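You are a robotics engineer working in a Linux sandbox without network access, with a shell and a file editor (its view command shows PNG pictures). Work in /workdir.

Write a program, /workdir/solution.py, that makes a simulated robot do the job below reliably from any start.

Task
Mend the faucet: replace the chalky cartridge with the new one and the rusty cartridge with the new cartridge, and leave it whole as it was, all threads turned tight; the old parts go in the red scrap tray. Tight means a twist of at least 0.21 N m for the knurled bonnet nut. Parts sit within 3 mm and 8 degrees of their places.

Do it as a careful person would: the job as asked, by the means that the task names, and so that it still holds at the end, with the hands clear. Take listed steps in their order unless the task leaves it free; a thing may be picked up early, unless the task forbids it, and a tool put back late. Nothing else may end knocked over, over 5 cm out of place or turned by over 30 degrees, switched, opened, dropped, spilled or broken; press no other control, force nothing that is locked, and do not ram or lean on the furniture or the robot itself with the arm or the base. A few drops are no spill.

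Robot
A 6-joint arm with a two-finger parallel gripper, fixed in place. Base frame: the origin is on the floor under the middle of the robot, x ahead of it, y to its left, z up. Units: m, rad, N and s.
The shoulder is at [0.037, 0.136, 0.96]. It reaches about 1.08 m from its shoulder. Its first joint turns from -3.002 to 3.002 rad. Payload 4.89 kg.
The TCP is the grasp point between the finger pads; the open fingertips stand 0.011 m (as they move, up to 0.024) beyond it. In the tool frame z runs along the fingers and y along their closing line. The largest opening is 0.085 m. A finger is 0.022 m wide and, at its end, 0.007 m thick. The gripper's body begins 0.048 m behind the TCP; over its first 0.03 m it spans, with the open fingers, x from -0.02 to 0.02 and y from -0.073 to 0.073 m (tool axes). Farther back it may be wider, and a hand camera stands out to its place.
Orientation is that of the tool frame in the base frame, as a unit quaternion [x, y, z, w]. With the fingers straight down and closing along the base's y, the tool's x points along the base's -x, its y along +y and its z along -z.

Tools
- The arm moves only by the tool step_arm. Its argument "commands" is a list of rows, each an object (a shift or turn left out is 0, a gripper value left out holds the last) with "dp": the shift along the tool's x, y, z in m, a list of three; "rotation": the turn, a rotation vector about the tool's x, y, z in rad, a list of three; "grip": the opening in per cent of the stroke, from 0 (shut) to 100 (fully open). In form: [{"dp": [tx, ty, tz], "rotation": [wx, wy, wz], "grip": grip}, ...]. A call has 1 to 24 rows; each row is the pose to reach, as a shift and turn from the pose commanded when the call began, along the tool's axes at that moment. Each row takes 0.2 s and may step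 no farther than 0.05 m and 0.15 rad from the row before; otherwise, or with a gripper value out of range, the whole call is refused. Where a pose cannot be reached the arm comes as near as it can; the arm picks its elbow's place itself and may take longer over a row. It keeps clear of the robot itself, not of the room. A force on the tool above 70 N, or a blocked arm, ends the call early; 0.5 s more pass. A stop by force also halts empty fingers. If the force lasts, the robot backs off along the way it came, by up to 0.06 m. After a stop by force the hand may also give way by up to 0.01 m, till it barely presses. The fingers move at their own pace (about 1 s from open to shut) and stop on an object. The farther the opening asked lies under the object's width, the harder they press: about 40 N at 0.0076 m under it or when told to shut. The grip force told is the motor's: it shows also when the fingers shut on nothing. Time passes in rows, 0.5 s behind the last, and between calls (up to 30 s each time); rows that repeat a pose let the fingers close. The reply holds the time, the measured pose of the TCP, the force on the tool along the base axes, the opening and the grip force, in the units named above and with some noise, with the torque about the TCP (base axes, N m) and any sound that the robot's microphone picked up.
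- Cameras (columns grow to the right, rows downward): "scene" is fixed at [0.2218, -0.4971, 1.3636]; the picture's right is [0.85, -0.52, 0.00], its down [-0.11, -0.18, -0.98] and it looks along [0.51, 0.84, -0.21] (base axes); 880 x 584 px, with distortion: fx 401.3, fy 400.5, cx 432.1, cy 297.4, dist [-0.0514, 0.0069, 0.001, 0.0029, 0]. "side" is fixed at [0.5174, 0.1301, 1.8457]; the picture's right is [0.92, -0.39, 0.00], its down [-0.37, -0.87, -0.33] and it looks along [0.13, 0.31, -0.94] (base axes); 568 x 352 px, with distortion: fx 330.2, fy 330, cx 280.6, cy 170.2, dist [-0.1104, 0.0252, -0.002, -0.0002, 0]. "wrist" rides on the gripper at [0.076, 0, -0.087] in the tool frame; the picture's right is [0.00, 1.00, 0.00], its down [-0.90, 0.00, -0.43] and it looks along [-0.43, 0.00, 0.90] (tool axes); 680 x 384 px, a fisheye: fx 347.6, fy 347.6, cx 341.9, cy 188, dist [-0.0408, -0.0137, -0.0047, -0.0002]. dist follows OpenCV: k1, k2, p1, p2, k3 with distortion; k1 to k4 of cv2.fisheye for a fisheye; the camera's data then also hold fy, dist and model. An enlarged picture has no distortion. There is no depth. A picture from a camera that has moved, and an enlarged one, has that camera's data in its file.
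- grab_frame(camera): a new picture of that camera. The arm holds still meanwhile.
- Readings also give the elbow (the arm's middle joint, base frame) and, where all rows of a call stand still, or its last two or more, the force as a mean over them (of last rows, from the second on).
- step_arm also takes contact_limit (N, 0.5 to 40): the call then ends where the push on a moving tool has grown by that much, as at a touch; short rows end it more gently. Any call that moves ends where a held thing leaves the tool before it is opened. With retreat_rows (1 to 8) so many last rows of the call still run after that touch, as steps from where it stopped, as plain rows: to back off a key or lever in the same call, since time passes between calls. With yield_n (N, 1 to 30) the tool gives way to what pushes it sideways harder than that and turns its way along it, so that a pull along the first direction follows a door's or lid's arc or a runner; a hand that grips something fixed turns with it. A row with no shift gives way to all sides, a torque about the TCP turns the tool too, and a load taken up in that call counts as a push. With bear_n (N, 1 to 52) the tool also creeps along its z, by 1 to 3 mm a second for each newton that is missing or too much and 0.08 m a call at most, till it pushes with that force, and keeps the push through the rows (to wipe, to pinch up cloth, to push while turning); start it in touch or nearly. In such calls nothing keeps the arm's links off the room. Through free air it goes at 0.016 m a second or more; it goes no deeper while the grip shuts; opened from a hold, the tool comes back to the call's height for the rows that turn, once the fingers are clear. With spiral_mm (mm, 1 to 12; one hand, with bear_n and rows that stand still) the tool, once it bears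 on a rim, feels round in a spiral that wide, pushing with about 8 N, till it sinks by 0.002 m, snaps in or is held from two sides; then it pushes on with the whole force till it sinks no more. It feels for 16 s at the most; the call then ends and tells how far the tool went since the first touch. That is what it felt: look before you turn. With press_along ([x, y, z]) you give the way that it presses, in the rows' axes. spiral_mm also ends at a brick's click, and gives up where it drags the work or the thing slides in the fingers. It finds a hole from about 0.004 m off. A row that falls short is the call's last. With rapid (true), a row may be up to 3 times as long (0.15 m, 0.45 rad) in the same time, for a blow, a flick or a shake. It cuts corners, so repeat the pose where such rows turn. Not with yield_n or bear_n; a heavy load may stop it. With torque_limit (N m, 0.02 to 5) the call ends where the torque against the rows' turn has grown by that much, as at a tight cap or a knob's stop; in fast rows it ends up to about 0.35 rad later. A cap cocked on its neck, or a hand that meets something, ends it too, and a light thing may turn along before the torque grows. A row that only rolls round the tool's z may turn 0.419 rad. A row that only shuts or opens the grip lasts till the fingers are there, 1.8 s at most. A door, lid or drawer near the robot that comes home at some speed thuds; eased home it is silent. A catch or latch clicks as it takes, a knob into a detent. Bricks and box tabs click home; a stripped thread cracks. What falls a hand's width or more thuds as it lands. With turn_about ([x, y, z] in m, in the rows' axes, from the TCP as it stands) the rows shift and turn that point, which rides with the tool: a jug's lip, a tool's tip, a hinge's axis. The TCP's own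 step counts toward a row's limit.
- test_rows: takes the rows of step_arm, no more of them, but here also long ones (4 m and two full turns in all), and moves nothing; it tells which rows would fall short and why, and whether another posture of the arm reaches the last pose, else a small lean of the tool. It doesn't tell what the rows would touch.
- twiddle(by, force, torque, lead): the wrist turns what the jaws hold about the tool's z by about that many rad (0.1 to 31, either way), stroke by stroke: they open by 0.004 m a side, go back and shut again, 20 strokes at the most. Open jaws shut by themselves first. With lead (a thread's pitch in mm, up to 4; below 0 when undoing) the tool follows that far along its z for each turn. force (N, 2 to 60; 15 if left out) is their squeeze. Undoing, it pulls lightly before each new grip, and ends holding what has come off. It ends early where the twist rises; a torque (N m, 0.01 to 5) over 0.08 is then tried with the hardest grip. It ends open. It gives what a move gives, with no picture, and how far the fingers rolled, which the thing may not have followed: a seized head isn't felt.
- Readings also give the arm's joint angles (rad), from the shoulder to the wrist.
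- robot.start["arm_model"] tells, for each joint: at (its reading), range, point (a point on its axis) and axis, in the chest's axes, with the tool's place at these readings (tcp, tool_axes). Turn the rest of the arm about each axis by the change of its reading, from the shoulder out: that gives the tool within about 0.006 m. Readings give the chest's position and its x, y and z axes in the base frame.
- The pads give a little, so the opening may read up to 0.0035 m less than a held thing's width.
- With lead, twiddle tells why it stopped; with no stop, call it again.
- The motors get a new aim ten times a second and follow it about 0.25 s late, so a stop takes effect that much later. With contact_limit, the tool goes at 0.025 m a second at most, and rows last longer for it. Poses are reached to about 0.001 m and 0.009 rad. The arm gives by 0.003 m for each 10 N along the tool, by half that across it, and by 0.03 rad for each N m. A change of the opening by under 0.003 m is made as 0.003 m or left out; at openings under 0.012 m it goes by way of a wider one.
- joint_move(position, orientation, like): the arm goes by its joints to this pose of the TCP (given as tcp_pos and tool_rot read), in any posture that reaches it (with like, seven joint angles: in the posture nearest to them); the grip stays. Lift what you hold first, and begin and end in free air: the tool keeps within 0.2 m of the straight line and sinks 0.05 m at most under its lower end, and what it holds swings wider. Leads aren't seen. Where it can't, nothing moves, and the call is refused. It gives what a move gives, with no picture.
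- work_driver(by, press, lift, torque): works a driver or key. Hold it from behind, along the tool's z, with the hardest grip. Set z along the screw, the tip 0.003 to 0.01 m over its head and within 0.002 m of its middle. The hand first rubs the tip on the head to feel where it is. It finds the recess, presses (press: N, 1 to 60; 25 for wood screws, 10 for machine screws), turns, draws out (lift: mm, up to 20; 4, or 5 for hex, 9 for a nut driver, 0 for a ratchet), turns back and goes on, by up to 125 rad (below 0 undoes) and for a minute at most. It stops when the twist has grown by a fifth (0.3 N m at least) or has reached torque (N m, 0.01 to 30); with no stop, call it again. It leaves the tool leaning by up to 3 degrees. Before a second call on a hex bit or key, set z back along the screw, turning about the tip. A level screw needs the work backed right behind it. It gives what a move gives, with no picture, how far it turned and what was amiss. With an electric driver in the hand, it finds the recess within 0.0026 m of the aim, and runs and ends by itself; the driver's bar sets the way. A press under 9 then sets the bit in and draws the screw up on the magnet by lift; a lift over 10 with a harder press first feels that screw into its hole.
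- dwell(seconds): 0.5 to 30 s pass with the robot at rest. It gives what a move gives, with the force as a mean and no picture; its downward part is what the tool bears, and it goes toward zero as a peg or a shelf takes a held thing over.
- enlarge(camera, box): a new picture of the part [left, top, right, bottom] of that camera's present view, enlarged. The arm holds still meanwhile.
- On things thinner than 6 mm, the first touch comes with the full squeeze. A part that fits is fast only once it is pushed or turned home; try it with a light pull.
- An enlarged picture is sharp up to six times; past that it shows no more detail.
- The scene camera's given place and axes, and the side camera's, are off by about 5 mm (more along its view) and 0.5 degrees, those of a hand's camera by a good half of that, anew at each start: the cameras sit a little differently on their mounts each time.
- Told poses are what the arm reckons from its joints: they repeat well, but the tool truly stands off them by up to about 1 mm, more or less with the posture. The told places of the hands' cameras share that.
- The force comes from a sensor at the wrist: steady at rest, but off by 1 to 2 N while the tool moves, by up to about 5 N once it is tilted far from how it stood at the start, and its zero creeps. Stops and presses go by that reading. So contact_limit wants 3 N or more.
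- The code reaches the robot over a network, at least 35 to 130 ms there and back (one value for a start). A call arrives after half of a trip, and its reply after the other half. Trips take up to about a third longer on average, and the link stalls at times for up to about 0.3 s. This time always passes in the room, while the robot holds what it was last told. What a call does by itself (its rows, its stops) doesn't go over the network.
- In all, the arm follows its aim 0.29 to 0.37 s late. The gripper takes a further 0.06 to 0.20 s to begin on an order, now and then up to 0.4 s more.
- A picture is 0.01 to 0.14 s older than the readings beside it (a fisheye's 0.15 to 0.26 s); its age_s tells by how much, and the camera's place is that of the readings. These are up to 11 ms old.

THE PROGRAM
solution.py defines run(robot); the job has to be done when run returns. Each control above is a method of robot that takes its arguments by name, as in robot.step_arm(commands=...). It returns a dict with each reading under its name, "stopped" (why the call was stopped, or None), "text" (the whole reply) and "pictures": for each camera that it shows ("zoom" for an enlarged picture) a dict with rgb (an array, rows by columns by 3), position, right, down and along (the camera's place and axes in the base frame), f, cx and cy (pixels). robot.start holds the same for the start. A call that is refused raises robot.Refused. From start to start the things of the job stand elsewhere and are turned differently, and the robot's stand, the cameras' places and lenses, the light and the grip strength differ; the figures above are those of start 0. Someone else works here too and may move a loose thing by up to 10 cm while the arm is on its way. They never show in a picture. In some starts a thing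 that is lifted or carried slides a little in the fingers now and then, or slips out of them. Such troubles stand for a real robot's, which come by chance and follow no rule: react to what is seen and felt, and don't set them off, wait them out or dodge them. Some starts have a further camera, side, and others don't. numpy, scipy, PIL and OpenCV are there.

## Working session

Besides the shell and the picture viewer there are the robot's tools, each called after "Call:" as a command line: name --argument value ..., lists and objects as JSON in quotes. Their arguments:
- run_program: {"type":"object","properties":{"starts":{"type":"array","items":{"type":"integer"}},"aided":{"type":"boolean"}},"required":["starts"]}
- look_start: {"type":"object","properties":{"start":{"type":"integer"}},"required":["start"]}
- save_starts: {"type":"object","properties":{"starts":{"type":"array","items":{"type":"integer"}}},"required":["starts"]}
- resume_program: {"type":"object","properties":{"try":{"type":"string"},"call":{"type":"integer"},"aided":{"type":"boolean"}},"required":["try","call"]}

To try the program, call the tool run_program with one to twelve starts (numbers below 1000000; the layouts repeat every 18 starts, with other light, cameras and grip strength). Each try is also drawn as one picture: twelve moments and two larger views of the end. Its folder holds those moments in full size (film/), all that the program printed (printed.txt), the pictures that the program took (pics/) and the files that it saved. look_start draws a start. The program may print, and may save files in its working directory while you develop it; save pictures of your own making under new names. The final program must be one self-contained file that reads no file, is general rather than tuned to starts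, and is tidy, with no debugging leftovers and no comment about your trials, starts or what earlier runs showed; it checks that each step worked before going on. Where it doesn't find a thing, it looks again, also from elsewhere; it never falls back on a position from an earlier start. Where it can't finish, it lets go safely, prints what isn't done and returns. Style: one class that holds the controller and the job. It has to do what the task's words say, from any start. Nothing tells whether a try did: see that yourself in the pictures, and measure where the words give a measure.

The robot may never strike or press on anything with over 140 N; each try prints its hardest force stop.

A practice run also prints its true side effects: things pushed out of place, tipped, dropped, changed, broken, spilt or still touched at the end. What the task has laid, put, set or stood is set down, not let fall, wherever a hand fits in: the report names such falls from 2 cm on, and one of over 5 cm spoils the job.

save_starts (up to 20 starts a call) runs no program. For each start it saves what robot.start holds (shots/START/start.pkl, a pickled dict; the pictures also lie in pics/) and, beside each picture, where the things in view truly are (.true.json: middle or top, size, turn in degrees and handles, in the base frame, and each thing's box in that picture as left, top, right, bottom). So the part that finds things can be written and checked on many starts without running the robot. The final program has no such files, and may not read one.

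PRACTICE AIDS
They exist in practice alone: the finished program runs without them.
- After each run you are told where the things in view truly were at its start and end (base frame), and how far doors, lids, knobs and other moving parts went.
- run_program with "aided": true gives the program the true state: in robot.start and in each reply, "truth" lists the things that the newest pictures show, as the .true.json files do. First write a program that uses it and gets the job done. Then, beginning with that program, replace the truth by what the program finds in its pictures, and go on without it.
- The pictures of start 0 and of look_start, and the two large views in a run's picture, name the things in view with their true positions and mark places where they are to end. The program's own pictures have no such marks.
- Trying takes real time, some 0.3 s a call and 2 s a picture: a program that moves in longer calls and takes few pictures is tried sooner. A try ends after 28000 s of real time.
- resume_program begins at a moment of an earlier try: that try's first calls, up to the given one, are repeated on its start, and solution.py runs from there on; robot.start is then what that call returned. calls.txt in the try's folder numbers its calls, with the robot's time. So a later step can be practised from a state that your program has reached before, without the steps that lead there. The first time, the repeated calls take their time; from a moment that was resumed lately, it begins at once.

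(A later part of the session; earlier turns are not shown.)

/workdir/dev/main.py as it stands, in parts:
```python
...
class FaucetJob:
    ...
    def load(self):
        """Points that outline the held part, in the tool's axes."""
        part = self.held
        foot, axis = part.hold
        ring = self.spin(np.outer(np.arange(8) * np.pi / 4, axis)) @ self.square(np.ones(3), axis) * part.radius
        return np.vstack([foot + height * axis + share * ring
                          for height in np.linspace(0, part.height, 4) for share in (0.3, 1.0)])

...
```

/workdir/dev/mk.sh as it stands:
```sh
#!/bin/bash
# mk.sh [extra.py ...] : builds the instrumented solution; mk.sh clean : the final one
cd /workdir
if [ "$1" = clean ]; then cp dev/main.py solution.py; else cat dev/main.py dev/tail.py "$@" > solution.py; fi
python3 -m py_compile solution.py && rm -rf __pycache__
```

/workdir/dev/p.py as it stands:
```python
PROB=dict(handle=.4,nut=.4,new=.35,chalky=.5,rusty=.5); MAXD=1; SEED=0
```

View /workdir/runs/020_start110/film.png

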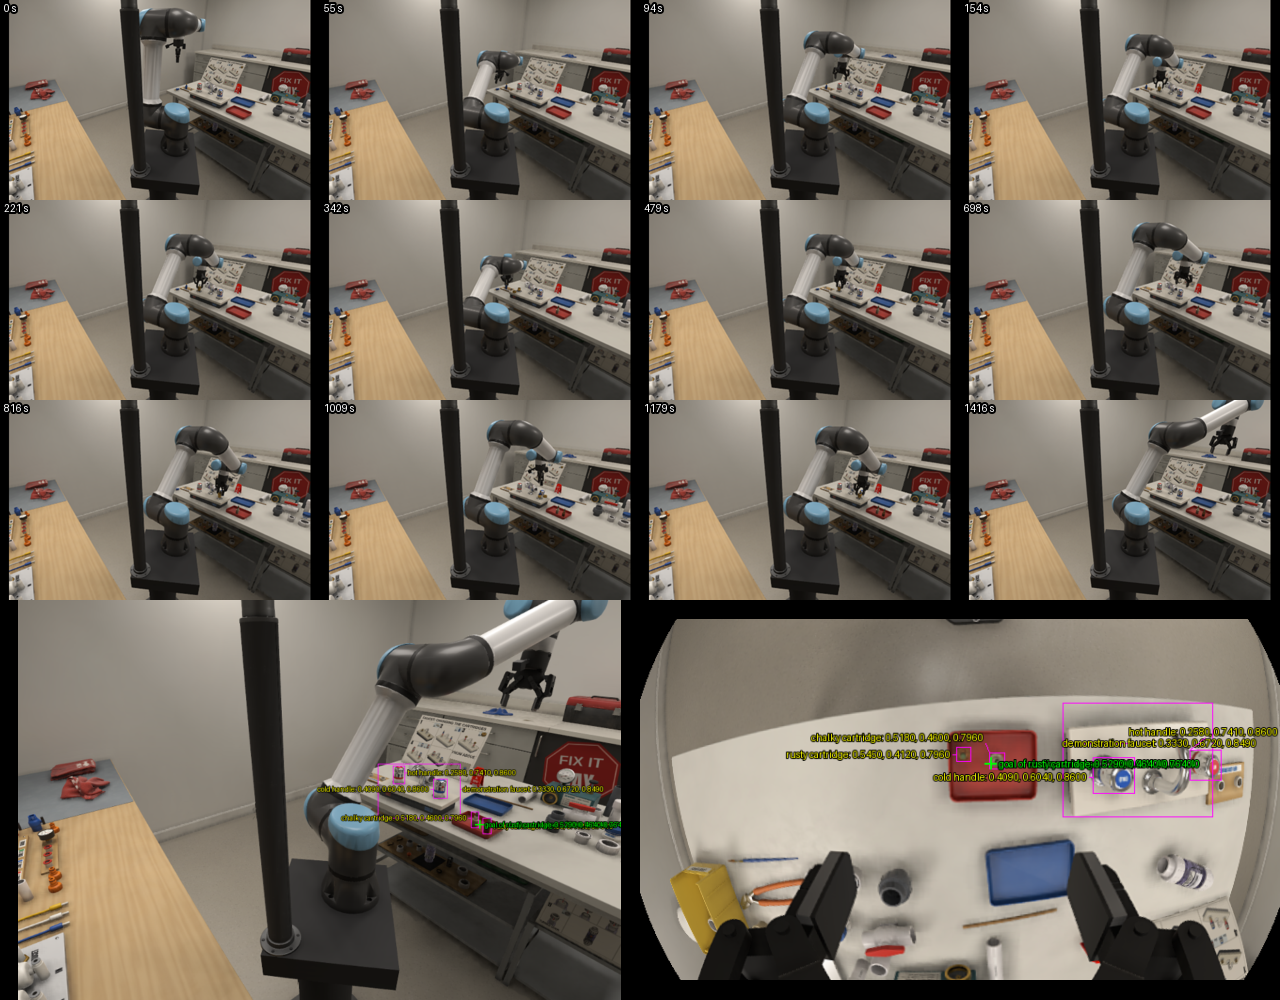

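```bash
cd /workdir/dev; python3 - <<'E'
import pickle
st,log=pickle.load(open('/workdir/runs/020_start110/replies.pkl','rb'))
last=None
for i,(n,kw,r) in enumerate(log):
    if isinstance(r,dict) and 'truth' in r:
        for t in r['truth']:
            if 'sign' in t['name']:
                s=str({k:v for k,v in t.items() if k not in('box','boxes')})
                if s!=last: print(i+1,s[:300]); 
                last=s
E
./mk.sh dev/inj.py dev/p.py
```

```text
10 {'name': 'red desk sign', 'centre': [0.654, 0.896, 0.807], 'size': [0.05, 0.021, 0.093], 'yaw': -61.0, 'tilt': 0, 'foot_top_z': [0.76, 0.853]}
10 {'name': 'desk sign back leaf', 'centre': [0.671, 0.906, 0.807], 'moves': 'turns', 'axis': [0.49, -0.87, 0.0], 'pivot': [0.663, 0.901, 0.84], 'now': 0.0, 'shut_open': [-20.0, 0.0]}
11 {'name': 'red desk sign', 'centre': [0.654, 0.896, 0.807], 'size': [0.05, 0.021, 0.093], 'yaw': -61.0, 'tilt': 0, 'foot_top_z': [0.76, 0.853]}
11 {'name': 'desk sign back leaf', 'centre': [0.671, 0.906, 0.807], 'moves': 'turns', 'axis': [0.49, -0.87, 0.0], 'pivot': [0.663, 0.901, 0.84], 'now': 0.0, 'shut_open': [-20.0, 0.0]}
12 {'name': 'red desk sign', 'centre': [0.654, 0.896, 0.807], 'size': [0.05, 0.021, 0.093], 'yaw': -61.0, 'tilt': 0, 'foot_top_z': [0.76, 0.853]}
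12 {'name': 'desk sign back leaf', 'centre': [0.671, 0.906, 0.807], 'moves': 'turns', 'axis': [0.49, -0.87, 0.0], 'pivot': [0.663, 0.901, 0.84], 'now': 0.0, 'shut_open': [-20.0, 0.0]}
13 {'name': 'red desk sign', 'centre': [0.654, 0.896, 0.807], 'size': [0.05, 0.021, 0.093], 'yaw': -61.0, 'tilt': 0, 'foot_top_z': [0.76, 0.853]}
13 {'name': 'desk sign back leaf', 'centre': [0.671, 0.906, 0.807], 'moves': 'turns', 'axis': [0.49, -0.87, 0.0], 'pivot': [0.663, 0.901, 0.84], 'now': 0.0, 'shut_open': [-20.0, 0.0]}
65 {'name': 'red desk sign', 'centre': [0.654, 0.896, 0.807], 'size': [0.05, 0.021, 0.093], 'yaw': -61.0, 'tilt': 0, 'foot_top_z': [0.76, 0.853]}
76 {'name': 'desk sign back leaf', 'centre': [0.671, 0.906, 0.807], 'moves': 'turns', 'axis': [0.49, -0.87, 0.0], 'pivot': [0.663, 0.901, 0.84], 'now': 0.0, 'shut_open': [-20.0, 0.0]}
77 {'name': 'red desk sign', 'centre': [0.654, 0.896, 0.807], 'size': [0.05, 0.021, 0.093], 'yaw': -61.0, 'tilt': 0, 'foot_top_z': [0.76, 0.853]}
77 {'name': 'desk sign back leaf', 'centre': [0.671, 0.906, 0.807], 'moves': 'turns', 'axis': [0.49, -0.87, 0.0], 'pivot': [0.663, 0.901, 0.84], 'now': 0.0, 'shut_open': [-20.0, 0.0]}
78 {'name': 'red desk sign', 'centre': [0.654, 0.896, 0.807], 'size': [0.05, 0.021, 0.093], 'yaw': -61.0, 'tilt': 0, 'foot_top_z': [0.76, 0.853]}
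78 {'name': 'desk sign back leaf', 'centre': [0.671, 0.906, 0.807], 'moves': 'turns', 'axis': [0.49, -0.87, 0.0], 'pivot': [0.663, 0.901, 0.84], 'now': 0.0, 'shut_open': [-20.0, 0.0]}
79 {'name': 'red desk sign', 'centre': [0.654, 0.896, 0.807], 'size': [0.05, 0.021, 0.093], 'yaw': -61.0, 'tilt': 0, 'foot_top_z': [0.76, 0.853]}
79 {'name': 'desk sign back leaf', 'centre': [0.671, 0.906, 0.807], 'moves': 'turns', 'axis': [0.49, -0.87, 0.0], 'pivot': [0.663, 0.901, 0.84], 'now': 0.0, 'shut_open': [-20.0, 0.0]}
80 {'name': 'red desk sign', 'centre': [0.654, 0.896, 0.807], 'size': [0.05, 0.021, 0.093], 'yaw': -61.0, 'tilt': 0, 'foot_top_z': [0.76, 0.853]}
80 {'name': 'desk sign back leaf', 'centre': [0.671, 0.906, 0.807], 'moves': 'turns', 'axis': [0.49, -0.87, 0.0], 'pivot': [0.663, 0.901, 0.84], 'now': 0.0, 'shut_open': [-20.0, 0.0]}
81 {'name': 'red desk sign', 'centre': [0.654, 0.896, 0.807], 'size': [0.05, 0.021, 0.093], 'yaw': -61.0, 'tilt': 0, 'foot_top_z': [0.76, 0.853]}
81 {'name': 'desk sign back leaf', 'centre': [0.671, 0.906, 0.807], 'moves': 'turns', 'axis': [0.49, -0.87, 0.0], 'pivot': [0.663, 0.901, 0.84], 'now': 0.0, 'shut_open': [-20.0, 0.0]}
82 {'name': 'red desk sign', 'centre': [0.654, 0.896, 0.807], 'size': [0.05, 0.021, 0.093], 'yaw': -61.0, 'tilt': 0, 'foot_top_z': [0.76, 0.853]}
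82 {'name': 'desk sign back leaf', 'centre': [0.671, 0.906, 0.807], 'moves': 'turns', 'axis': [0.49, -0.87, 0.0], 'pivot': [0.663, 0.901, 0.84], 'now': 0.0, 'shut_open': [-20.0, 0.0]}
83 {'name': 'red desk sign', 'centre': [0.654, 0.896, 0.807], 'size': [0.05, 0.021, 0.093], 'yaw': -61.0, 'tilt': 0, 'foot_top_z': [0.76, 0.853]}
83 {'name': 'desk sign back leaf', 'centre': [0.671, 0.906, 0.807], 'moves': 'turns', 'axis': [0.49, -0.87, 0.0], 'pivot': [0.663, 0.901, 0.84], 'now': 0.0, 'shut_open': [-20.0, 0.0]}
84 {'name': 'red desk sign', 'centre': [0.654, 0.896, 0.807], 'size': [0.05, 0.021, 0.093], 'yaw': -61.0, 'tilt': 0, 'foot_top_z': [0.76, 0.853]}
84 {'name': 'desk sign back leaf', 'centre': [0.671, 0.906, 0.807], 'moves': 'turns', 'axis': [0.49, -0.87, 0.0], 'pivot': [0.663, 0.901, 0.84], 'now': 0.0, 'shut_open': [-20.0, 0.0]}
85 {'name': 'red desk sign', 'centre': [0.654, 0.896, 0.807], 'size': [0.05, 0.021, 0.093], 'yaw': -61.0, 'tilt': 0, 'foot_top_z': [0.76, 0.853]}
295 {'name': 'desk sign back leaf', 'centre': [0.671, 0.906, 0.807], 'moves': 'turns', 'axis': [0.49, -0.87, 0.0], 'pivot': [0.663, 0.901, 0.84], 'now': 0.0, 'shut_open': [-20.0, 0.0]}
296 {'name': 'red desk sign', 'centre': [0.654, 0.896, 0.807], 'size': [0.05, 0.021, 0.093], 'yaw': -61.0, 'tilt': 0, 'foot_top_z': [0.76, 0.853]}
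296 {'name': 'desk sign back leaf', 'centre': [0.671, 0.906, 0.807], 'moves': 'turns', 'axis': [0.49, -0.87, 0.0], 'pivot': [0.663, 0.901, 0.84], 'now': 0.0, 'shut_open': [-20.0, 0.0]}
297 {'name': 'red desk sign', 'centre': [0.654, 0.896, 0.807], 'size': [0.05, 0.021, 0.093], 'yaw': -61.0, 'tilt': 0, 'foot_top_z': [0.76, 0.853]}
297 {'name': 'desk sign back leaf', 'centre': [0.671, 0.906, 0.807], 'moves': 'turns', 'axis': [0.49, -0.87, 0.0], 'pivot': [0.663, 0.901, 0.84], 'now': 0.0, 'shut_open': [-20.0, 0.0]}
298 {'name': 'red desk sign', 'centre': [0.654, 0.896, 0.807], 'size': [0.05, 0.021, 0.093], 'yaw': -61.0, 'tilt': 0, 'foot_top_z': [0.76, 0.853]}
298 {'name': 'desk sign back leaf', 'centre': [0.671, 0.906, 0.807], 'moves': 'turns', 'axis': [0.49, -0.87, 0.0], 'pivot': [0.663, 0.901, 0.84], 'now': 0.0, 'shut_open': [-20.0, 0.0]}
299 {'name': 'red desk sign', 'centre': [0.654, 0.896, 0.807], 'size': [0.05, 0.021, 0.093], 'yaw': -61.0, 'tilt': 0, 'foot_top_z': [0.76, 0.853]}
299 {'name': 'desk sign back leaf', 'centre': [0.671, 0.906, 0.807], 'moves': 'turns', 'axis': [0.49, -0.87, 0.0], 'pivot': [0.663, 0.901, 0.84], 'now': 0.0, 'shut_open': [-20.0, 0.0]}
300 {'name': 'red desk sign', 'centre': [0.654, 0.896, 0.807], 'size': [0.05, 0.021, 0.093], 'yaw': -61.0, 'tilt': 0, 'foot_top_z': [0.76, 0.853]}
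300 {'name': 'desk sign back leaf', 'centre': [0.671, 0.906, 0.807], 'moves': 'turns', 'axis': [0.49, -0.87, 0.0], 'pivot': [0.663, 0.901, 0.84], 'now': 0.0, 'shut_open': [-20.0, 0.0]}
301 {'name': 'red desk sign', 'centre': [0.654, 0.896, 0.807], 'size': [0.05, 0.021, 0.093], 'yaw': -61.0, 'tilt': 0, 'foot_top_z': [0.76, 0.853]}
301 {'name': 'desk sign back leaf', 'centre': [0.671, 0.906, 0.807], 'moves': 'turns', 'axis': [0.49, -0.87, 0.0], 'pivot': [0.663, 0.901, 0.84], 'now': 0.0, 'shut_open': [-20.0, 0.0]}
302 {'name': 'red desk sign', 'centre': [0.654, 0.896, 0.807], 'size': [0.05, 0.021, 0.093], 'yaw': -61.0, 'tilt': 0, 'foot_top_z': [0.76, 0.853]}
302 {'name': 'desk sign back leaf', 'centre': [0.671, 0.906, 0.807], 'moves': 'turns', 'axis': [0.49, -0.87, 0.0], 'pivot': [0.663, 0.901, 0.84], 'now': 0.0, 'shut_open': [-20.0, 0.0]}
303 {'name': 'red desk sign', 'centre': [0.654, 0.896, 0.807], 'size': [0.05, 0.021, 0.093], 'yaw': -61.0, 'tilt': 0, 'foot_top_z': [0.76, 0.853]}
303 {'name': 'desk sign back leaf', 'centre': [0.671, 0.906, 0.807], 'moves': 'turns', 'axis': [0.49, -0.87, 0.0], 'pivot': [0.663, 0.901, 0.84], 'now': 0.0, 'shut_open': [-20.0, 0.0]}
304 {'name': 'red desk sign', 'centre': [0.654, 0.896, 0.807], 'size': [0.05, 0.021, 0.093], 'yaw': -61.0, 'tilt': 0, 'foot_top_z': [0.76, 0.853]}
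304 {'name': 'desk sign back leaf', 'centre': [0.671, 0.906, 0.807], 'moves': 'turns', 'axis': [0.49, -0.87, 0.0], 'pivot': [0.663, 0.901, 0.84], 'now': 0.0, 'shut_open': [-20.0, 0.0]}
305 {'name': 'red desk sign', 'centre': [0.654, 0.896, 0.807], 'size': [0.05, 0.021, 0.093], 'yaw': -61.0, 'tilt': 0, 'foot_top_z': [0.76, 0.853]}
305 {'name': 'desk sign back leaf', 'centre': [0.671, 0.906, 0.807], 'moves': 'turns', 'axis': [0.49, -0.87, 0.0], 'pivot': [0.663, 0.901, 0.84], 'now': 0.0, 'shut_open': [-20.0, 0.0]}
306 {'name': 'red desk sign', 'centre': [0.654, 0.896, 0.807], 'size': [0.05, 0.021, 0.093], 'yaw': -61.0, 'tilt': 0, 'foot_top_z': [0.76, 0.853]}
309 {'name': 'desk sign back leaf', 'centre': [0.671, 0.906, 0.807], 'moves': 'turns', 'axis': [0.49, -0.87, 0.0], 'pivot': [0.663, 0.901, 0.84], 'now': 0.0, 'shut_open': [-20.0, 0.0]}
310 {'name': 'red desk sign', 'centre': [0.654, 0.896, 0.807], 'size': [0.05, 0.021, 0.093], 'yaw': -61.0, 'tilt': 0, 'foot_top_z': [0.76, 0.853]}
310 {'name': 'desk sign back leaf', 'centre': [0.671, 0.906, 0.807], 'moves': 'turns', 'axis': [0.49, -0.87, 0.0], 'pivot': [0.663, 0.901, 0.84], 'now': 0.0, 'shut_open': [-20.0, 0.0]}
311 {'name': 'red desk sign', 'centre': [0.654, 0.896, 0.807], 'size': [0.05, 0.021, 0.093], 'yaw': -61.0, 'tilt': 0, 'foot_top_z': [0.76, 0.853]}
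311 {'name': 'desk sign back leaf', 'centre': [0.671, 0.906, 0.807], 'moves': 'turns', 'axis': [0.49, -0.87, 0.0], 'pivot': [0.663, 0.901, 0.84], 'now': 0.0, 'shut_open': [-20.0, 0.0]}
312 {'name': 'red desk sign', 'centre': [0.654, 0.896, 0.807], 'size': [0.05, 0.021, 0.093], 'yaw': -61.0, 'tilt': 0, 'foot_top_z': [0.76, 0.853]}
319 {'name': 'desk sign back leaf', 'centre': [0.671, 0.906, 0.807], 'moves': 'turns', 'axis': [0.49, -0.87, 0.0], 'pivot': [0.663, 0.901, 0.84], 'now': 0.0, 'shut_open': [-20.0, 0.0]}
320 {'name': 'red desk sign', 'centre': [0.654, 0.896, 0.807], 'size': [0.05, 0.021, 0.093], 'yaw': -61.0, 'tilt': 0, 'foot_top_z': [0.76, 0.853]}
320 {'name': 'desk sign back leaf', 'centre': [0.671, 0.906, 0.807], 'moves': 'turns', 'axis': [0.49, -0.87, 0.0], 'pivot': [0.663, 0.901, 0.84], 'now': 0.0, 'shut_open': [-20.0, 0.0]}
321 {'name': 'red desk sign', 'centre': [0.654, 0.896, 0.807], 'size': [0.05, 0.021, 0.093], 'yaw': -61.0, 'tilt': 0, 'foot_top_z': [0.76, 0.853]}
321 {'name': 'desk sign back leaf', 'centre': [0.671, 0.906, 0.807], 'moves': 'turns', 'axis': [0.49, -0.87, 0.0], 'pivot': [0.663, 0.901, 0.84], 'now': 0.0, 'shut_open': [-20.0, 0.0]}
322 {'name': 'red desk sign', 'centre': [0.654, 0.896, 0.807], 'size': [0.05, 0.021, 0.093], 'yaw': -61.0, 'tilt': 0, 'foot_top_z': [0.76, 0.853]}
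322 {'name': 'desk sign back leaf', 'centre': [0.671, 0.906, 0.807], 'moves': 'turns', 'axis': [0.49, -0.87, 0.0], 'pivot': [0.663, 0.901, 0.84], 'now': 0.0, 'shut_open': [-20.0, 0.0]}
323 {'name': 'red desk sign', 'centre': [0.654, 0.896, 0.807], 'size': [0.05, 0.021, 0.093], 'yaw': -61.0, 'tilt': 0, 'foot_top_z': [0.76, 0.853]}
323 {'name': 'desk sign back leaf', 'centre': [0.671, 0.906, 0.807], 'moves': 'turns', 'axis': [0.49, -0.87, 0.0], 'pivot': [0.663, 0.901, 0.84], 'now': 0.0, 'shut_open': [-20.0, 0.0]}
324 {'name': 'red desk sign', 'centre': [0.654, 0.896, 0.807], 'size': [0.05, 0.021, 0.093], 'yaw': -61.0, 'tilt': 0, 'foot_top_z': [0.76, 0.853]}
324 {'name': 'desk sign back leaf', 'centre': [0.671, 0.906, 0.807], 'moves': 'turns', 'axis': [0.49, -0.87, 0.0], 'pivot': [0.663, 0.901, 0.84], 'now': 0.0, 'shut_open': [-20.0, 0.0]}
325 {'name': 'red desk sign', 'centre': [0.654, 0.896, 0.807], 'size': [0.05, 0.021, 0.093], 'yaw': -61.0, 'tilt': 0, 'foot_top_z': [0.76, 0.853]}
325 {'name': 'desk sign back leaf', 'centre': [0.671, 0.906, 0.807], 'moves': 'turns', 'axis': [0.49, -0.87, 0.0], 'pivot': [0.663, 0.901, 0.84], 'now': 0.0, 'shut_open': [-20.0, 0.0]}
326 {'name': 'red desk sign', 'centre': [0.654, 0.896, 0.807], 'size': [0.05, 0.021, 0.093], 'yaw': -61.0, 'tilt': 0, 'foot_top_z': [0.76, 0.853]}
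326 {'name': 'desk sign back leaf', 'centre': [0.671, 0.906, 0.807], 'moves': 'turns', 'axis': [0.49, -0.87, 0.0], 'pivot': [0.663, 0.901, 0.84], 'now': 0.0, 'shut_open': [-20.0, 0.0]}
327 {'name': 'red desk sign', 'centre': [0.654, 0.896, 0.807], 'size': [0.05, 0.021, 0.093], 'yaw': -61.0, 'tilt': 0, 'foot_top_z': [0.76, 0.853]}
327 {'name': 'desk sign back leaf', 'centre': [0.671, 0.906, 0.807], 'moves': 'turns', 'axis': [0.49, -0.87, 0.0], 'pivot': [0.663, 0.901, 0.84], 'now': 0.0, 'shut_open': [-20.0, 0.0]}
328 {'name': 'red desk sign', 'centre': [0.654, 0.896, 0.807], 'size': [0.05, 0.021, 0.093], 'yaw': -61.0, 'tilt': 0, 'foot_top_z': [0.76, 0.853]}
328 {'name': 'desk sign back leaf', 'centre': [0.671, 0.906, 0.807], 'moves': 'turns', 'axis': [0.49, -0.87, 0.0], 'pivot': [0.663, 0.901, 0.84], 'now': 0.0, 'shut_open': [-20.0, 0.0]}
329 {'name': 'red desk sign', 'centre': [0.654, 0.896, 0.807], 'size': [0.05, 0.021, 0.093], 'yaw': -61.0, 'tilt': 0, 'foot_top_z': [0.76, 0.853]}
329 {'name': 'desk sign back leaf', 'centre': [0.671, 0.906, 0.807], 'moves': 'turns', 'axis': [0.49, -0.87, 0.0], 'pivot': [0.663, 0.901, 0.84], 'now': 0.0, 'shut_open': [-20.0, 0.0]}
330 {'name': 'red desk sign', 'centre': [0.654, 0.896, 0.807], 'size': [0.05, 0.021, 0.093], 'yaw': -61.0, 'tilt': 0, 'foot_top_z': [0.76, 0.853]}
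330 {'name': 'desk sign back leaf', 'centre': [0.671, 0.906, 0.807], 'moves': 'turns', 'axis': [0.49, -0.87, 0.0], 'pivot': [0.663, 0.901, 0.84], 'now': 0.0, 'shut_open': [-20.0, 0.0]}
331 {'name': 'red desk sign', 'centre': [0.654, 0.896, 0.807], 'size': [0.05, 0.021, 0.093], 'yaw': -61.0, 'tilt': 0, 'foot_top_z': [0.76, 0.853]}
331 {'name': 'desk sign back leaf', 'centre': [0.671, 0.906, 0.807], 'moves': 'turns', 'axis': [0.49, -0.87, 0.0], 'pivot': [0.663, 0.901, 0.84], 'now': 0.0, 'shut_open': [-20.0, 0.0]}
372 {'name': 'red desk sign', 'centre': [0.654, 0.896, 0.807], 'size': [0.05, 0.021, 0.093], 'yaw': -61.0, 'tilt': 0, 'foot_top_z': [0.76, 0.853]}
372 {'name': 'desk sign back leaf', 'centre': [0.671, 0.906, 0.807], 'moves': 'turns', 'axis': [0.49, -0.87, 0.0], 'pivot': [0.663, 0.901, 0.84], 'now': 0.0, 'shut_open': [-20.0, 0.0]}
373 {'name': 'red desk sign', 'centre': [0.654, 0.896, 0.807], 'size': [0.05, 0.021, 0.093], 'yaw': -61.0, 'tilt': 0, 'foot_top_z': [0.76, 0.853]}
373 {'name': 'desk sign back leaf', 'centre': [0.671, 0.906, 0.807], 'moves': 'turns', 'axis': [0.49, -0.87, 0.0], 'pivot': [0.663, 0.901, 0.84], 'now': 0.0, 'shut_open': [-20.0, 0.0]}
374 {'name': 'red desk sign', 'centre': [0.654, 0.896, 0.807], 'size': [0.05, 0.021, 0.093], 'yaw': -61.0, 'tilt': 0, 'foot_top_z': [0.76, 0.853]}
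374 {'name': 'desk sign back leaf', 'centre': [0.671, 0.906, 0.807], 'moves': 'turns', 'axis': [0.49, -0.87, 0.0], 'pivot': [0.663, 0.901, 0.84], 'now': 0.0, 'shut_open': [-20.0, 0.0]}
375 {'name': 'red desk sign', 'centre': [0.654, 0.896, 0.807], 'size': [0.05, 0.021, 0.093], 'yaw': -61.0, 'tilt': 0, 'foot_top_z': [0.76, 0.853]}
375 {'name': 'desk sign back leaf', 'centre': [0.671, 0.906, 0.807], 'moves': 'turns', 'axis': [0.49, -0.87, 0.0], 'pivot': [0.663, 0.901, 0.84], 'now': 0.0, 'shut_open': [-20.0, 0.0]}
376 {'name': 'red desk sign', 'centre': [0.654, 0.896, 0.807], 'size': [0.05, 0.021, 0.093], 'yaw': -61.0, 'tilt': 0, 'foot_top_z': [0.76, 0.853]}
376 {'name': 'desk sign back leaf', 'centre': [0.671, 0.906, 0.807], 'moves': 'turns', 'axis': [0.49, -0.87, 0.0], 'pivot': [0.663, 0.901, 0.84], 'now': 0.0, 'shut_open': [-20.0, 0.0]}
377 {'name': 'red desk sign', 'centre': [0.654, 0.896, 0.807], 'size': [0.05, 0.021, 0.093], 'yaw': -61.0, 'tilt': 0, 'foot_top_z': [0.76, 0.853]}
< truncated lines 92-132 >
...'turns', 'axis': [0.49, -0.87, 0.0], 'pivot': [0.663, 0.901, 0.84], 'now': 0.0, 'shut_open': [-20.0, 0.0]}
614 {'name': 'red desk sign', 'centre': [0.654, 0.896, 0.807], 'size': [0.05, 0.021, 0.093], 'yaw': -61.0, 'tilt': 0, 'foot_top_z': [0.76, 0.853]}
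614 {'name': 'desk sign back leaf', 'centre': [0.671, 0.906, 0.807], 'moves': 'turns', 'axis': [0.49, -0.87, 0.0], 'pivot': [0.663, 0.901, 0.84], 'now': 0.0, 'shut_open': [-20.0, 0.0]}
615 {'name': 'red desk sign', 'centre': [0.654, 0.896, 0.807], 'size': [0.05, 0.021, 0.093], 'yaw': -61.0, 'tilt': 0, 'foot_top_z': [0.76, 0.853]}
615 {'name': 'desk sign back leaf', 'centre': [0.671, 0.906, 0.807], 'moves': 'turns', 'axis': [0.49, -0.87, 0.0], 'pivot': [0.663, 0.901, 0.84], 'now': 0.0, 'shut_open': [-20.0, 0.0]}
616 {'name': 'red desk sign', 'centre': [0.654, 0.896, 0.807], 'size': [0.05, 0.021, 0.093], 'yaw': -61.0, 'tilt': 0, 'foot_top_z': [0.76, 0.853]}
616 {'name': 'desk sign back leaf', 'centre': [0.671, 0.906, 0.807], 'moves': 'turns', 'axis': [0.49, -0.87, 0.0], 'pivot': [0.663, 0.901, 0.84], 'now': 0.0, 'shut_open': [-20.0, 0.0]}
617 {'name': 'red desk sign', 'centre': [0.654, 0.896, 0.807], 'size': [0.05, 0.021, 0.093], 'yaw': -61.0, 'tilt': 0, 'foot_top_z': [0.76, 0.853]}
617 {'name': 'desk sign back leaf', 'centre': [0.671, 0.906, 0.807], 'moves': 'turns', 'axis': [0.49, -0.87, 0.0], 'pivot': [0.663, 0.901, 0.84], 'now': 0.0, 'shut_open': [-20.0, 0.0]}
618 {'name': 'red desk sign', 'centre': [0.654, 0.896, 0.807], 'size': [0.05, 0.021, 0.093], 'yaw': -61.0, 'tilt': 0, 'foot_top_z': [0.76, 0.853]}
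618 {'name': 'desk sign back leaf', 'centre': [0.671, 0.906, 0.807], 'moves': 'turns', 'axis': [0.49, -0.87, 0.0], 'pivot': [0.663, 0.901, 0.84], 'now': 0.0, 'shut_open': [-20.0, 0.0]}
619 {'name': 'red desk sign', 'centre': [0.662, 0.901, 0.807], 'size': [0.05, 0.021, 0.093], 'yaw': -50.0, 'tilt': 2, 'foot_top_z': [0.76, 0.854]}
619 {'name': 'desk sign back leaf', 'centre': [0.676, 0.913, 0.808], 'moves': 'turns', 'axis': [0.64, -0.77, 0.0], 'pivot': [0.669, 0.907, 0.841], 'now': -4.2, 'shut_open': [-20.0, 0.0]}
620 {'name': 'red desk sign', 'centre': [0.662, 0.901, 0.807], 'size': [0.05, 0.021, 0.093], 'yaw': -50.0, 'tilt': 2, 'foot_top_z': [0.76, 0.854]}
620 {'name': 'desk sign back leaf', 'centre': [0.676, 0.913, 0.808], 'moves': 'turns', 'axis': [0.64, -0.77, 0.0], 'pivot': [0.669, 0.907, 0.841], 'now': -4.2, 'shut_open': [-20.0, 0.0]}
621 {'name': 'red desk sign', 'centre': [0.662, 0.901, 0.807], 'size': [0.05, 0.021, 0.093], 'yaw': -50.0, 'tilt': 2, 'foot_top_z': [0.76, 0.854]}
621 {'name': 'desk sign back leaf', 'centre': [0.676, 0.913, 0.808], 'moves': 'turns', 'axis': [0.64, -0.77, 0.0], 'pivot': [0.669, 0.907, 0.841], 'now': -4.2, 'shut_open': [-20.0, 0.0]}
622 {'name': 'red desk sign', 'centre': [0.662, 0.901, 0.807], 'size': [0.05, 0.021, 0.093], 'yaw': -50.0, 'tilt': 2, 'foot_top_z': [0.76, 0.854]}
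622 {'name': 'desk sign back leaf', 'centre': [0.676, 0.913, 0.808], 'moves': 'turns', 'axis': [0.64, -0.77, 0.0], 'pivot': [0.669, 0.907, 0.841], 'now': -4.2, 'shut_open': [-20.0, 0.0]}
623 {'name': 'red desk sign', 'centre': [0.662, 0.901, 0.807], 'size': [0.05, 0.021, 0.093], 'yaw': -50.0, 'tilt': 2, 'foot_top_z': [0.76, 0.854]}
623 {'name': 'desk sign back leaf', 'centre': [0.676, 0.913, 0.808], 'moves': 'turns', 'axis': [0.64, -0.77, 0.0], 'pivot': [0.669, 0.907, 0.841], 'now': -4.2, 'shut_open': [-20.0, 0.0]}
624 {'name': 'red desk sign', 'centre': [0.662, 0.901, 0.807], 'size': [0.05, 0.021, 0.093], 'yaw': -50.0, 'tilt': 2, 'foot_top_z': [0.76, 0.854]}
624 {'name': 'desk sign back leaf', 'centre': [0.676, 0.913, 0.808], 'moves': 'turns', 'axis': [0.64, -0.77, 0.0], 'pivot': [0.669, 0.907, 0.841], 'now': -4.2, 'shut_open': [-20.0, 0.0]}
625 {'name': 'red desk sign', 'centre': [0.662, 0.901, 0.807], 'size': [0.05, 0.021, 0.093], 'yaw': -50.0, 'tilt': 2, 'foot_top_z': [0.76, 0.854]}
625 {'name': 'desk sign back leaf', 'centre': [0.676, 0.913, 0.808], 'moves': 'turns', 'axis': [0.64, -0.77, 0.0], 'pivot': [0.669, 0.907, 0.841], 'now': -4.2, 'shut_open': [-20.0, 0.0]}
626 {'name': 'red desk sign', 'centre': [0.662, 0.901, 0.807], 'size': [0.05, 0.021, 0.093], 'yaw': -50.0, 'tilt': 2, 'foot_top_z': [0.76, 0.854]}
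626 {'name': 'desk sign back leaf', 'centre': [0.676, 0.913, 0.808], 'moves': 'turns', 'axis': [0.64, -0.77, 0.0], 'pivot': [0.669, 0.907, 0.841], 'now': -4.2, 'shut_open': [-20.0, 0.0]}
627 {'name': 'red desk sign', 'centre': [0.662, 0.901, 0.807], 'size': [0.05, 0.021, 0.093], 'yaw': -50.0, 'tilt': 2, 'foot_top_z': [0.76, 0.854]}
627 {'name': 'desk sign back leaf', 'centre': [0.676, 0.913, 0.808], 'moves': 'turns', 'axis': [0.64, -0.77, 0.0], 'pivot': [0.669, 0.907, 0.841], 'now': -4.2, 'shut_open': [-20.0, 0.0]}
628 {'name': 'red desk sign', 'centre': [0.662, 0.901, 0.807], 'size': [0.05, 0.021, 0.093], 'yaw': -50.0, 'tilt': 2, 'foot_top_z': [0.76, 0.854]}
628 {'name': 'desk sign back leaf', 'centre': [0.676, 0.913, 0.808], 'moves': 'turns', 'axis': [0.64, -0.77, 0.0], 'pivot': [0.669, 0.907, 0.841], 'now': -4.2, 'shut_open': [-20.0, 0.0]}
629 {'name': 'red desk sign', 'centre': [0.662, 0.901, 0.807], 'size': [0.05, 0.021, 0.093], 'yaw': -50.0, 'tilt': 2, 'foot_top_z': [0.76, 0.854]}
629 {'name': 'desk sign back leaf', 'centre': [0.676, 0.913, 0.808], 'moves': 'turns', 'axis': [0.64, -0.77, 0.0], 'pivot': [0.669, 0.907, 0.841], 'now': -4.2, 'shut_open': [-20.0, 0.0]}
630 {'name': 'red desk sign', 'centre': [0.662, 0.901, 0.807], 'size': [0.05, 0.021, 0.093], 'yaw': -50.0, 'tilt': 2, 'foot_top_z': [0.76, 0.854]}
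630 {'name': 'desk sign back leaf', 'centre': [0.676, 0.913, 0.808], 'moves': 'turns', 'axis': [0.64, -0.77, 0.0], 'pivot': [0.669, 0.907, 0.841], 'now': -4.2, 'shut_open': [-20.0, 0.0]}
631 {'name': 'red desk sign', 'centre': [0.662, 0.901, 0.807], 'size': [0.05, 0.021, 0.093], 'yaw': -50.0, 'tilt': 2, 'foot_top_z': [0.76, 0.854]}
631 {'name': 'desk sign back leaf', 'centre': [0.676, 0.913, 0.808], 'moves': 'turns', 'axis': [0.64, -0.77, 0.0], 'pivot': [0.669, 0.907, 0.841], 'now': -4.2, 'shut_open': [-20.0, 0.0]}
632 {'name': 'red desk sign', 'centre': [0.662, 0.901, 0.807], 'size': [0.05, 0.021, 0.093], 'yaw': -50.0, 'tilt': 2, 'foot_top_z': [0.76, 0.854]}
632 {'name': 'desk sign back leaf', 'centre': [0.676, 0.913, 0.808], 'moves': 'turns', 'axis': [0.64, -0.77, 0.0], 'pivot': [0.669, 0.907, 0.841], 'now': -4.2, 'shut_open': [-20.0, 0.0]}
633 {'name': 'red desk sign', 'centre': [0.662, 0.901, 0.807], 'size': [0.05, 0.021, 0.093], 'yaw': -50.0, 'tilt': 2, 'foot_top_z': [0.76, 0.854]}
633 {'name': 'desk sign back leaf', 'centre': [0.676, 0.913, 0.808], 'moves': 'turns', 'axis': [0.64, -0.77, 0.0], 'pivot': [0.669, 0.907, 0.841], 'now': -4.2, 'shut_open': [-20.0, 0.0]}
634 {'name': 'red desk sign', 'centre': [0.662, 0.901, 0.807], 'size': [0.05, 0.021, 0.093], 'yaw': -50.0, 'tilt': 2, 'foot_top_z': [0.76, 0.854]}
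634 {'name': 'desk sign back leaf', 'centre': [0.676, 0.913, 0.808], 'moves': 'turns', 'axis': [0.64, -0.77, 0.0], 'pivot': [0.669, 0.907, 0.841], 'now': -4.2, 'shut_open': [-20.0, 0.0]}
635 {'name': 'red desk sign', 'centre': [0.662, 0.901, 0.807], 'size': [0.05, 0.021, 0.093], 'yaw': -50.0, 'tilt': 2, 'foot_top_z': [0.76, 0.854]}
635 {'name': 'desk sign back leaf', 'centre': [0.676, 0.913, 0.808], 'moves': 'turns', 'axis': [0.64, -0.77, 0.0], 'pivot': [0.669, 0.907, 0.841], 'now': -4.2, 'shut_open': [-20.0, 0.0]}
636 {'name': 'red desk sign', 'centre': [0.662, 0.901, 0.807], 'size': [0.05, 0.021, 0.093], 'yaw': -50.0, 'tilt': 2, 'foot_top_z': [0.76, 0.854]}
636 {'name': 'desk sign back leaf', 'centre': [0.676, 0.913, 0.808], 'moves': 'turns', 'axis': [0.64, -0.77, 0.0], 'pivot': [0.669, 0.907, 0.841], 'now': -4.2, 'shut_open': [-20.0, 0.0]}
637 {'name': 'red desk sign', 'centre': [0.662, 0.901, 0.807], 'size': [0.05, 0.021, 0.093], 'yaw': -50.0, 'tilt': 2, 'foot_top_z': [0.76, 0.854]}
637 {'name': 'desk sign back leaf', 'centre': [0.676, 0.913, 0.808], 'moves': 'turns', 'axis': [0.64, -0.77, 0.0], 'pivot': [0.669, 0.907, 0.841], 'now': -4.2, 'shut_open': [-20.0, 0.0]}
638 {'name': 'red desk sign', 'centre': [0.662, 0.901, 0.807], 'size': [0.05, 0.021, 0.093], 'yaw': -50.0, 'tilt': 2, 'foot_top_z': [0.76, 0.854]}
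638 {'name': 'desk sign back leaf', 'centre': [0.676, 0.913, 0.808], 'moves': 'turns', 'axis': [0.64, -0.77, 0.0], 'pivot': [0.669, 0.907, 0.841], 'now': -4.2, 'shut_open': [-20.0, 0.0]}
639 {'name': 'red desk sign', 'centre': [0.662, 0.901, 0.807], 'size': [0.05, 0.021, 0.093], 'yaw': -50.0, 'tilt': 2, 'foot_top_z': [0.76, 0.854]}
639 {'name': 'desk sign back leaf', 'centre': [0.676, 0.913, 0.808], 'moves': 'turns', 'axis': [0.64, -0.77, 0.0], 'pivot': [0.669, 0.907, 0.841], 'now': -4.2, 'shut_open': [-20.0, 0.0]}
640 {'name': 'red desk sign', 'centre': [0.662, 0.901, 0.807], 'size': [0.05, 0.021, 0.093], 'yaw': -50.0, 'tilt': 2, 'foot_top_z': [0.76, 0.854]}
640 {'name': 'desk sign back leaf', 'centre': [0.676, 0.913, 0.808], 'moves': 'turns', 'axis': [0.64, -0.77, 0.0], 'pivot': [0.669, 0.907, 0.841], 'now': -4.2, 'shut_open': [-20.0, 0.0]}
641 {'name': 'red desk sign', 'centre': [0.662, 0.901, 0.807], 'size': [0.05, 0.021, 0.093], 'yaw': -50.0, 'tilt': 2, 'foot_top_z': [0.76, 0.854]}
641 {'name': 'desk sign back leaf', 'centre': [0.676, 0.913, 0.808], 'moves': 'turns', 'axis': [0.64, -0.77, 0.0], 'pivot': [0.669, 0.907, 0.841], 'now': -4.2, 'shut_open': [-20.0, 0.0]}
642 {'name': 'red desk sign', 'centre': [0.662, 0.901, 0.807], 'size': [0.05, 0.021, 0.093], 'yaw': -50.0, 'tilt': 2, 'foot_top_z': [0.76, 0.854]}
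642 {'name': 'desk sign back leaf', 'centre': [0.676, 0.913, 0.808], 'moves': 'turns', 'axis': [0.64, -0.77, 0.0], 'pivot': [0.669, 0.907, 0.841], 'now': -4.2, 'shut_open': [-20.0, 0.0]}
643 {'name': 'red desk sign', 'centre': [0.662, 0.901, 0.807], 'size': [0.05, 0.021, 0.093], 'yaw': -50.0, 'tilt': 2, 'foot_top_z': [0.76, 0.854]}
643 {'name': 'desk sign back leaf', 'centre': [0.676, 0.913, 0.808], 'moves': 'turns', 'axis': [0.64, -0.77, 0.0], 'pivot': [0.669, 0.907, 0.841], 'now': -4.2, 'shut_open': [-20.0, 0.0]}
644 {'name': 'red desk sign', 'centre': [0.662, 0.901, 0.807], 'size': [0.05, 0.021, 0.093], 'yaw': -50.0, 'tilt': 2, 'foot_top_z': [0.76, 0.854]}
644 {'name': 'desk sign back leaf', 'centre': [0.676, 0.913, 0.808], 'moves': 'turns', 'axis': [0.64, -0.77, 0.0], 'pivot': [0.669, 0.907, 0.841], 'now': -4.2, 'shut_open': [-20.0, 0.0]}
645 {'name': 'red desk sign', 'centre': [0.662, 0.901, 0.807], 'size': [0.05, 0.021, 0.093], 'yaw': -50.0, 'tilt': 2, 'foot_top_z': [0.76, 0.854]}
645 {'name': 'desk sign back leaf', 'centre': [0.676, 0.913, 0.808], 'moves': 'turns', 'axis': [0.64, -0.77, 0.0], 'pivot': [0.669, 0.907, 0.841], 'now': -4.2, 'shut_open': [-20.0, 0.0]}
646 {'name': 'red desk sign', 'centre': [0.662, 0.901, 0.807], 'size': [0.05, 0.021, 0.093], 'yaw': -50.0, 'tilt': 2, 'foot_top_z': [0.76, 0.854]}
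646 {'name': 'desk sign back leaf', 'centre': [0.676, 0.913, 0.808], 'moves': 'turns', 'axis': [0.64, -0.77, 0.0], 'pivot': [0.669, 0.907, 0.841], 'now': -4.2, 'shut_open': [-20.0, 0.0]}
647 {'name': 'red desk sign', 'centre': [0.662, 0.901, 0.807], 'size': [0.05, 0.021, 0.093], 'yaw': -50.0, 'tilt': 2, 'foot_top_z': [0.76, 0.854]}
647 {'name': 'desk sign back leaf', 'centre': [0.676, 0.913, 0.808], 'moves': 'turns', 'axis': [0.64, -0.77, 0.0], 'pivot': [0.669, 0.907, 0.841], 'now': -4.2, 'shut_open': [-20.0, 0.0]}
648 {'name': 'red desk sign', 'centre': [0.662, 0.901, 0.807], 'size': [0.05, 0.021, 0.093], 'yaw': -50.0, 'tilt': 2, 'foot_top_z': [0.76, 0.854]}
648 {'name': 'desk sign back leaf', 'centre': [0.676, 0.913, 0.808], 'moves': 'turns', 'axis': [0.64, -0.77, 0.0], 'pivot': [0.669, 0.907, 0.841], 'now': -4.2, 'shut_open': [-20.0, 0.0]}
649 {'name': 'red desk sign', 'centre': [0.662, 0.901, 0.807], 'size': [0.05, 0.021, 0.093], 'yaw': -50.0, 'tilt': 2, 'foot_top_z': [0.76, 0.854]}
649 {'name': 'desk sign back leaf', 'centre': [0.676, 0.913, 0.808], 'moves': 'turns', 'axis': [0.64, -0.77, 0.0], 'pivot': [0.669, 0.907, 0.841], 'now': -4.2, 'shut_open': [-20.0, 0.0]}
650 {'name': 'red desk sign', 'centre': [0.662, 0.901, 0.807], 'size': [0.05, 0.021, 0.093], 'yaw': -50.0, 'tilt': 2, 'foot_top_z': [0.76, 0.854]}
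650 {'name': 'desk sign back leaf', 'centre': [0.676, 0.913, 0.808], 'moves': 'turns', 'axis': [0.64, -0.77, 0.0], 'pivot': [0.669, 0.907, 0.841], 'now': -4.2, 'shut_open': [-20.0, 0.0]}
651 {'name': 'red desk sign', 'centre': [0.662, 0.901, 0.807], 'size': [0.05, 0.021, 0.093], 'yaw': -50.0, 'tilt': 2, 'foot_top_z': [0.76, 0.854]}
651 {'name': 'desk sign back leaf', 'centre': [0.676, 0.913, 0.808], 'moves': 'turns', 'axis': [0.64, -0.77, 0.0], 'pivot': [0.669, 0.907, 0.841], 'now': -4.2, 'shut_open': [-20.0, 0.0]}
652 {'name': 'red desk sign', 'centre': [0.662, 0.901, 0.807], 'size': [0.05, 0.021, 0.093], 'yaw': -50.0, 'tilt': 2, 'foot_top_z': [0.76, 0.854]}
652 {'name': 'desk sign back leaf', 'centre': [0.676, 0.913, 0.808], 'moves': 'turns', 'axis': [0.64, -0.77, 0.0], 'pivot': [0.669, 0.907, 0.841], 'now': -4.2, 'shut_open': [-20.0, 0.0]}
653 {'name': 'red desk sign', 'centre': [0.662, 0.901, 0.807], 'size': [0.05, 0.021, 0.093], 'yaw': -50.0, 'tilt': 2, 'foot_top_z': [0.76, 0.854]}
653 {'name': 'desk sign back leaf', 'centre': [0.676, 0.913, 0.808], 'moves': 'turns', 'axis': [0.64, -0.77, 0.0], 'pivot': [0.669, 0.907, 0.841], 'now': -4.2, 'shut_open': [-20.0, 0.0]}
654 {'name': 'red desk sign', 'centre': [0.662, 0.901, 0.807], 'size': [0.05, 0.021, 0.093], 'yaw': -50.0, 'tilt': 2, 'foot_top_z': [0.76, 0.854]}
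654 {'name': 'desk sign back leaf', 'centre': [0.676, 0.913, 0.808], 'moves': 'turns', 'axis': [0.64, -0.77, 0.0], 'pivot': [0.669, 0.907, 0.841], 'now': -4.2, 'shut_open': [-20.0, 0.0]}
655 {'name': 'red desk sign', 'centre': [0.662, 0.901, 0.807], 'size': [0.05, 0.021, 0.093], 'yaw': -50.0, 'tilt': 2, 'foot_top_z': [0.76, 0.854]}
655 {'name': 'desk sign back leaf', 'centre': [0.676, 0.913, 0.808], 'moves': 'turns', 'axis': [0.64, -0.77, 0.0], 'pivot': [0.669, 0.907, 0.841], 'now': -4.2, 'shut_open': [-20.0, 0.0]}
656 {'name': 'red desk sign', 'centre': [0.662, 0.901, 0.807], 'size': [0.05, 0.021, 0.093], 'yaw': -50.0, 'tilt': 2, 'foot_top_z': [0.76, 0.854]}
656 {'name': 'desk sign back leaf', 'centre': [0.676, 0.913, 0.808], 'moves': 'turns', 'axis': [0.64, -0.77, 0.0], 'pivot': [0.669, 0.907, 0.841], 'now': -4.2, 'shut_open': [-20.0, 0.0]}
657 {'name': 'red desk sign', 'centre': [0.662, 0.901, 0.807], 'size': [0.05, 0.021, 0.093], 'yaw': -50.0, 'tilt': 2, 'foot_top_z': [0.76, 0.854]}
657 {'name': 'desk sign back leaf', 'centre': [0.676, 0.913, 0.808], 'moves': 'turns', 'axis': [0.64, -0.77, 0.0], 'pivot': [0.669, 0.907, 0.841], 'now': -4.2, 'shut_open': [-20.0, 0.0]}
699 {'name': 'red desk sign', 'centre': [0.662, 0.901, 0.807], 'size': [0.05, 0.021, 0.093], 'yaw': -50.0, 'tilt': 2, 'foot_top_z': [0.76, 0.854]}
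```

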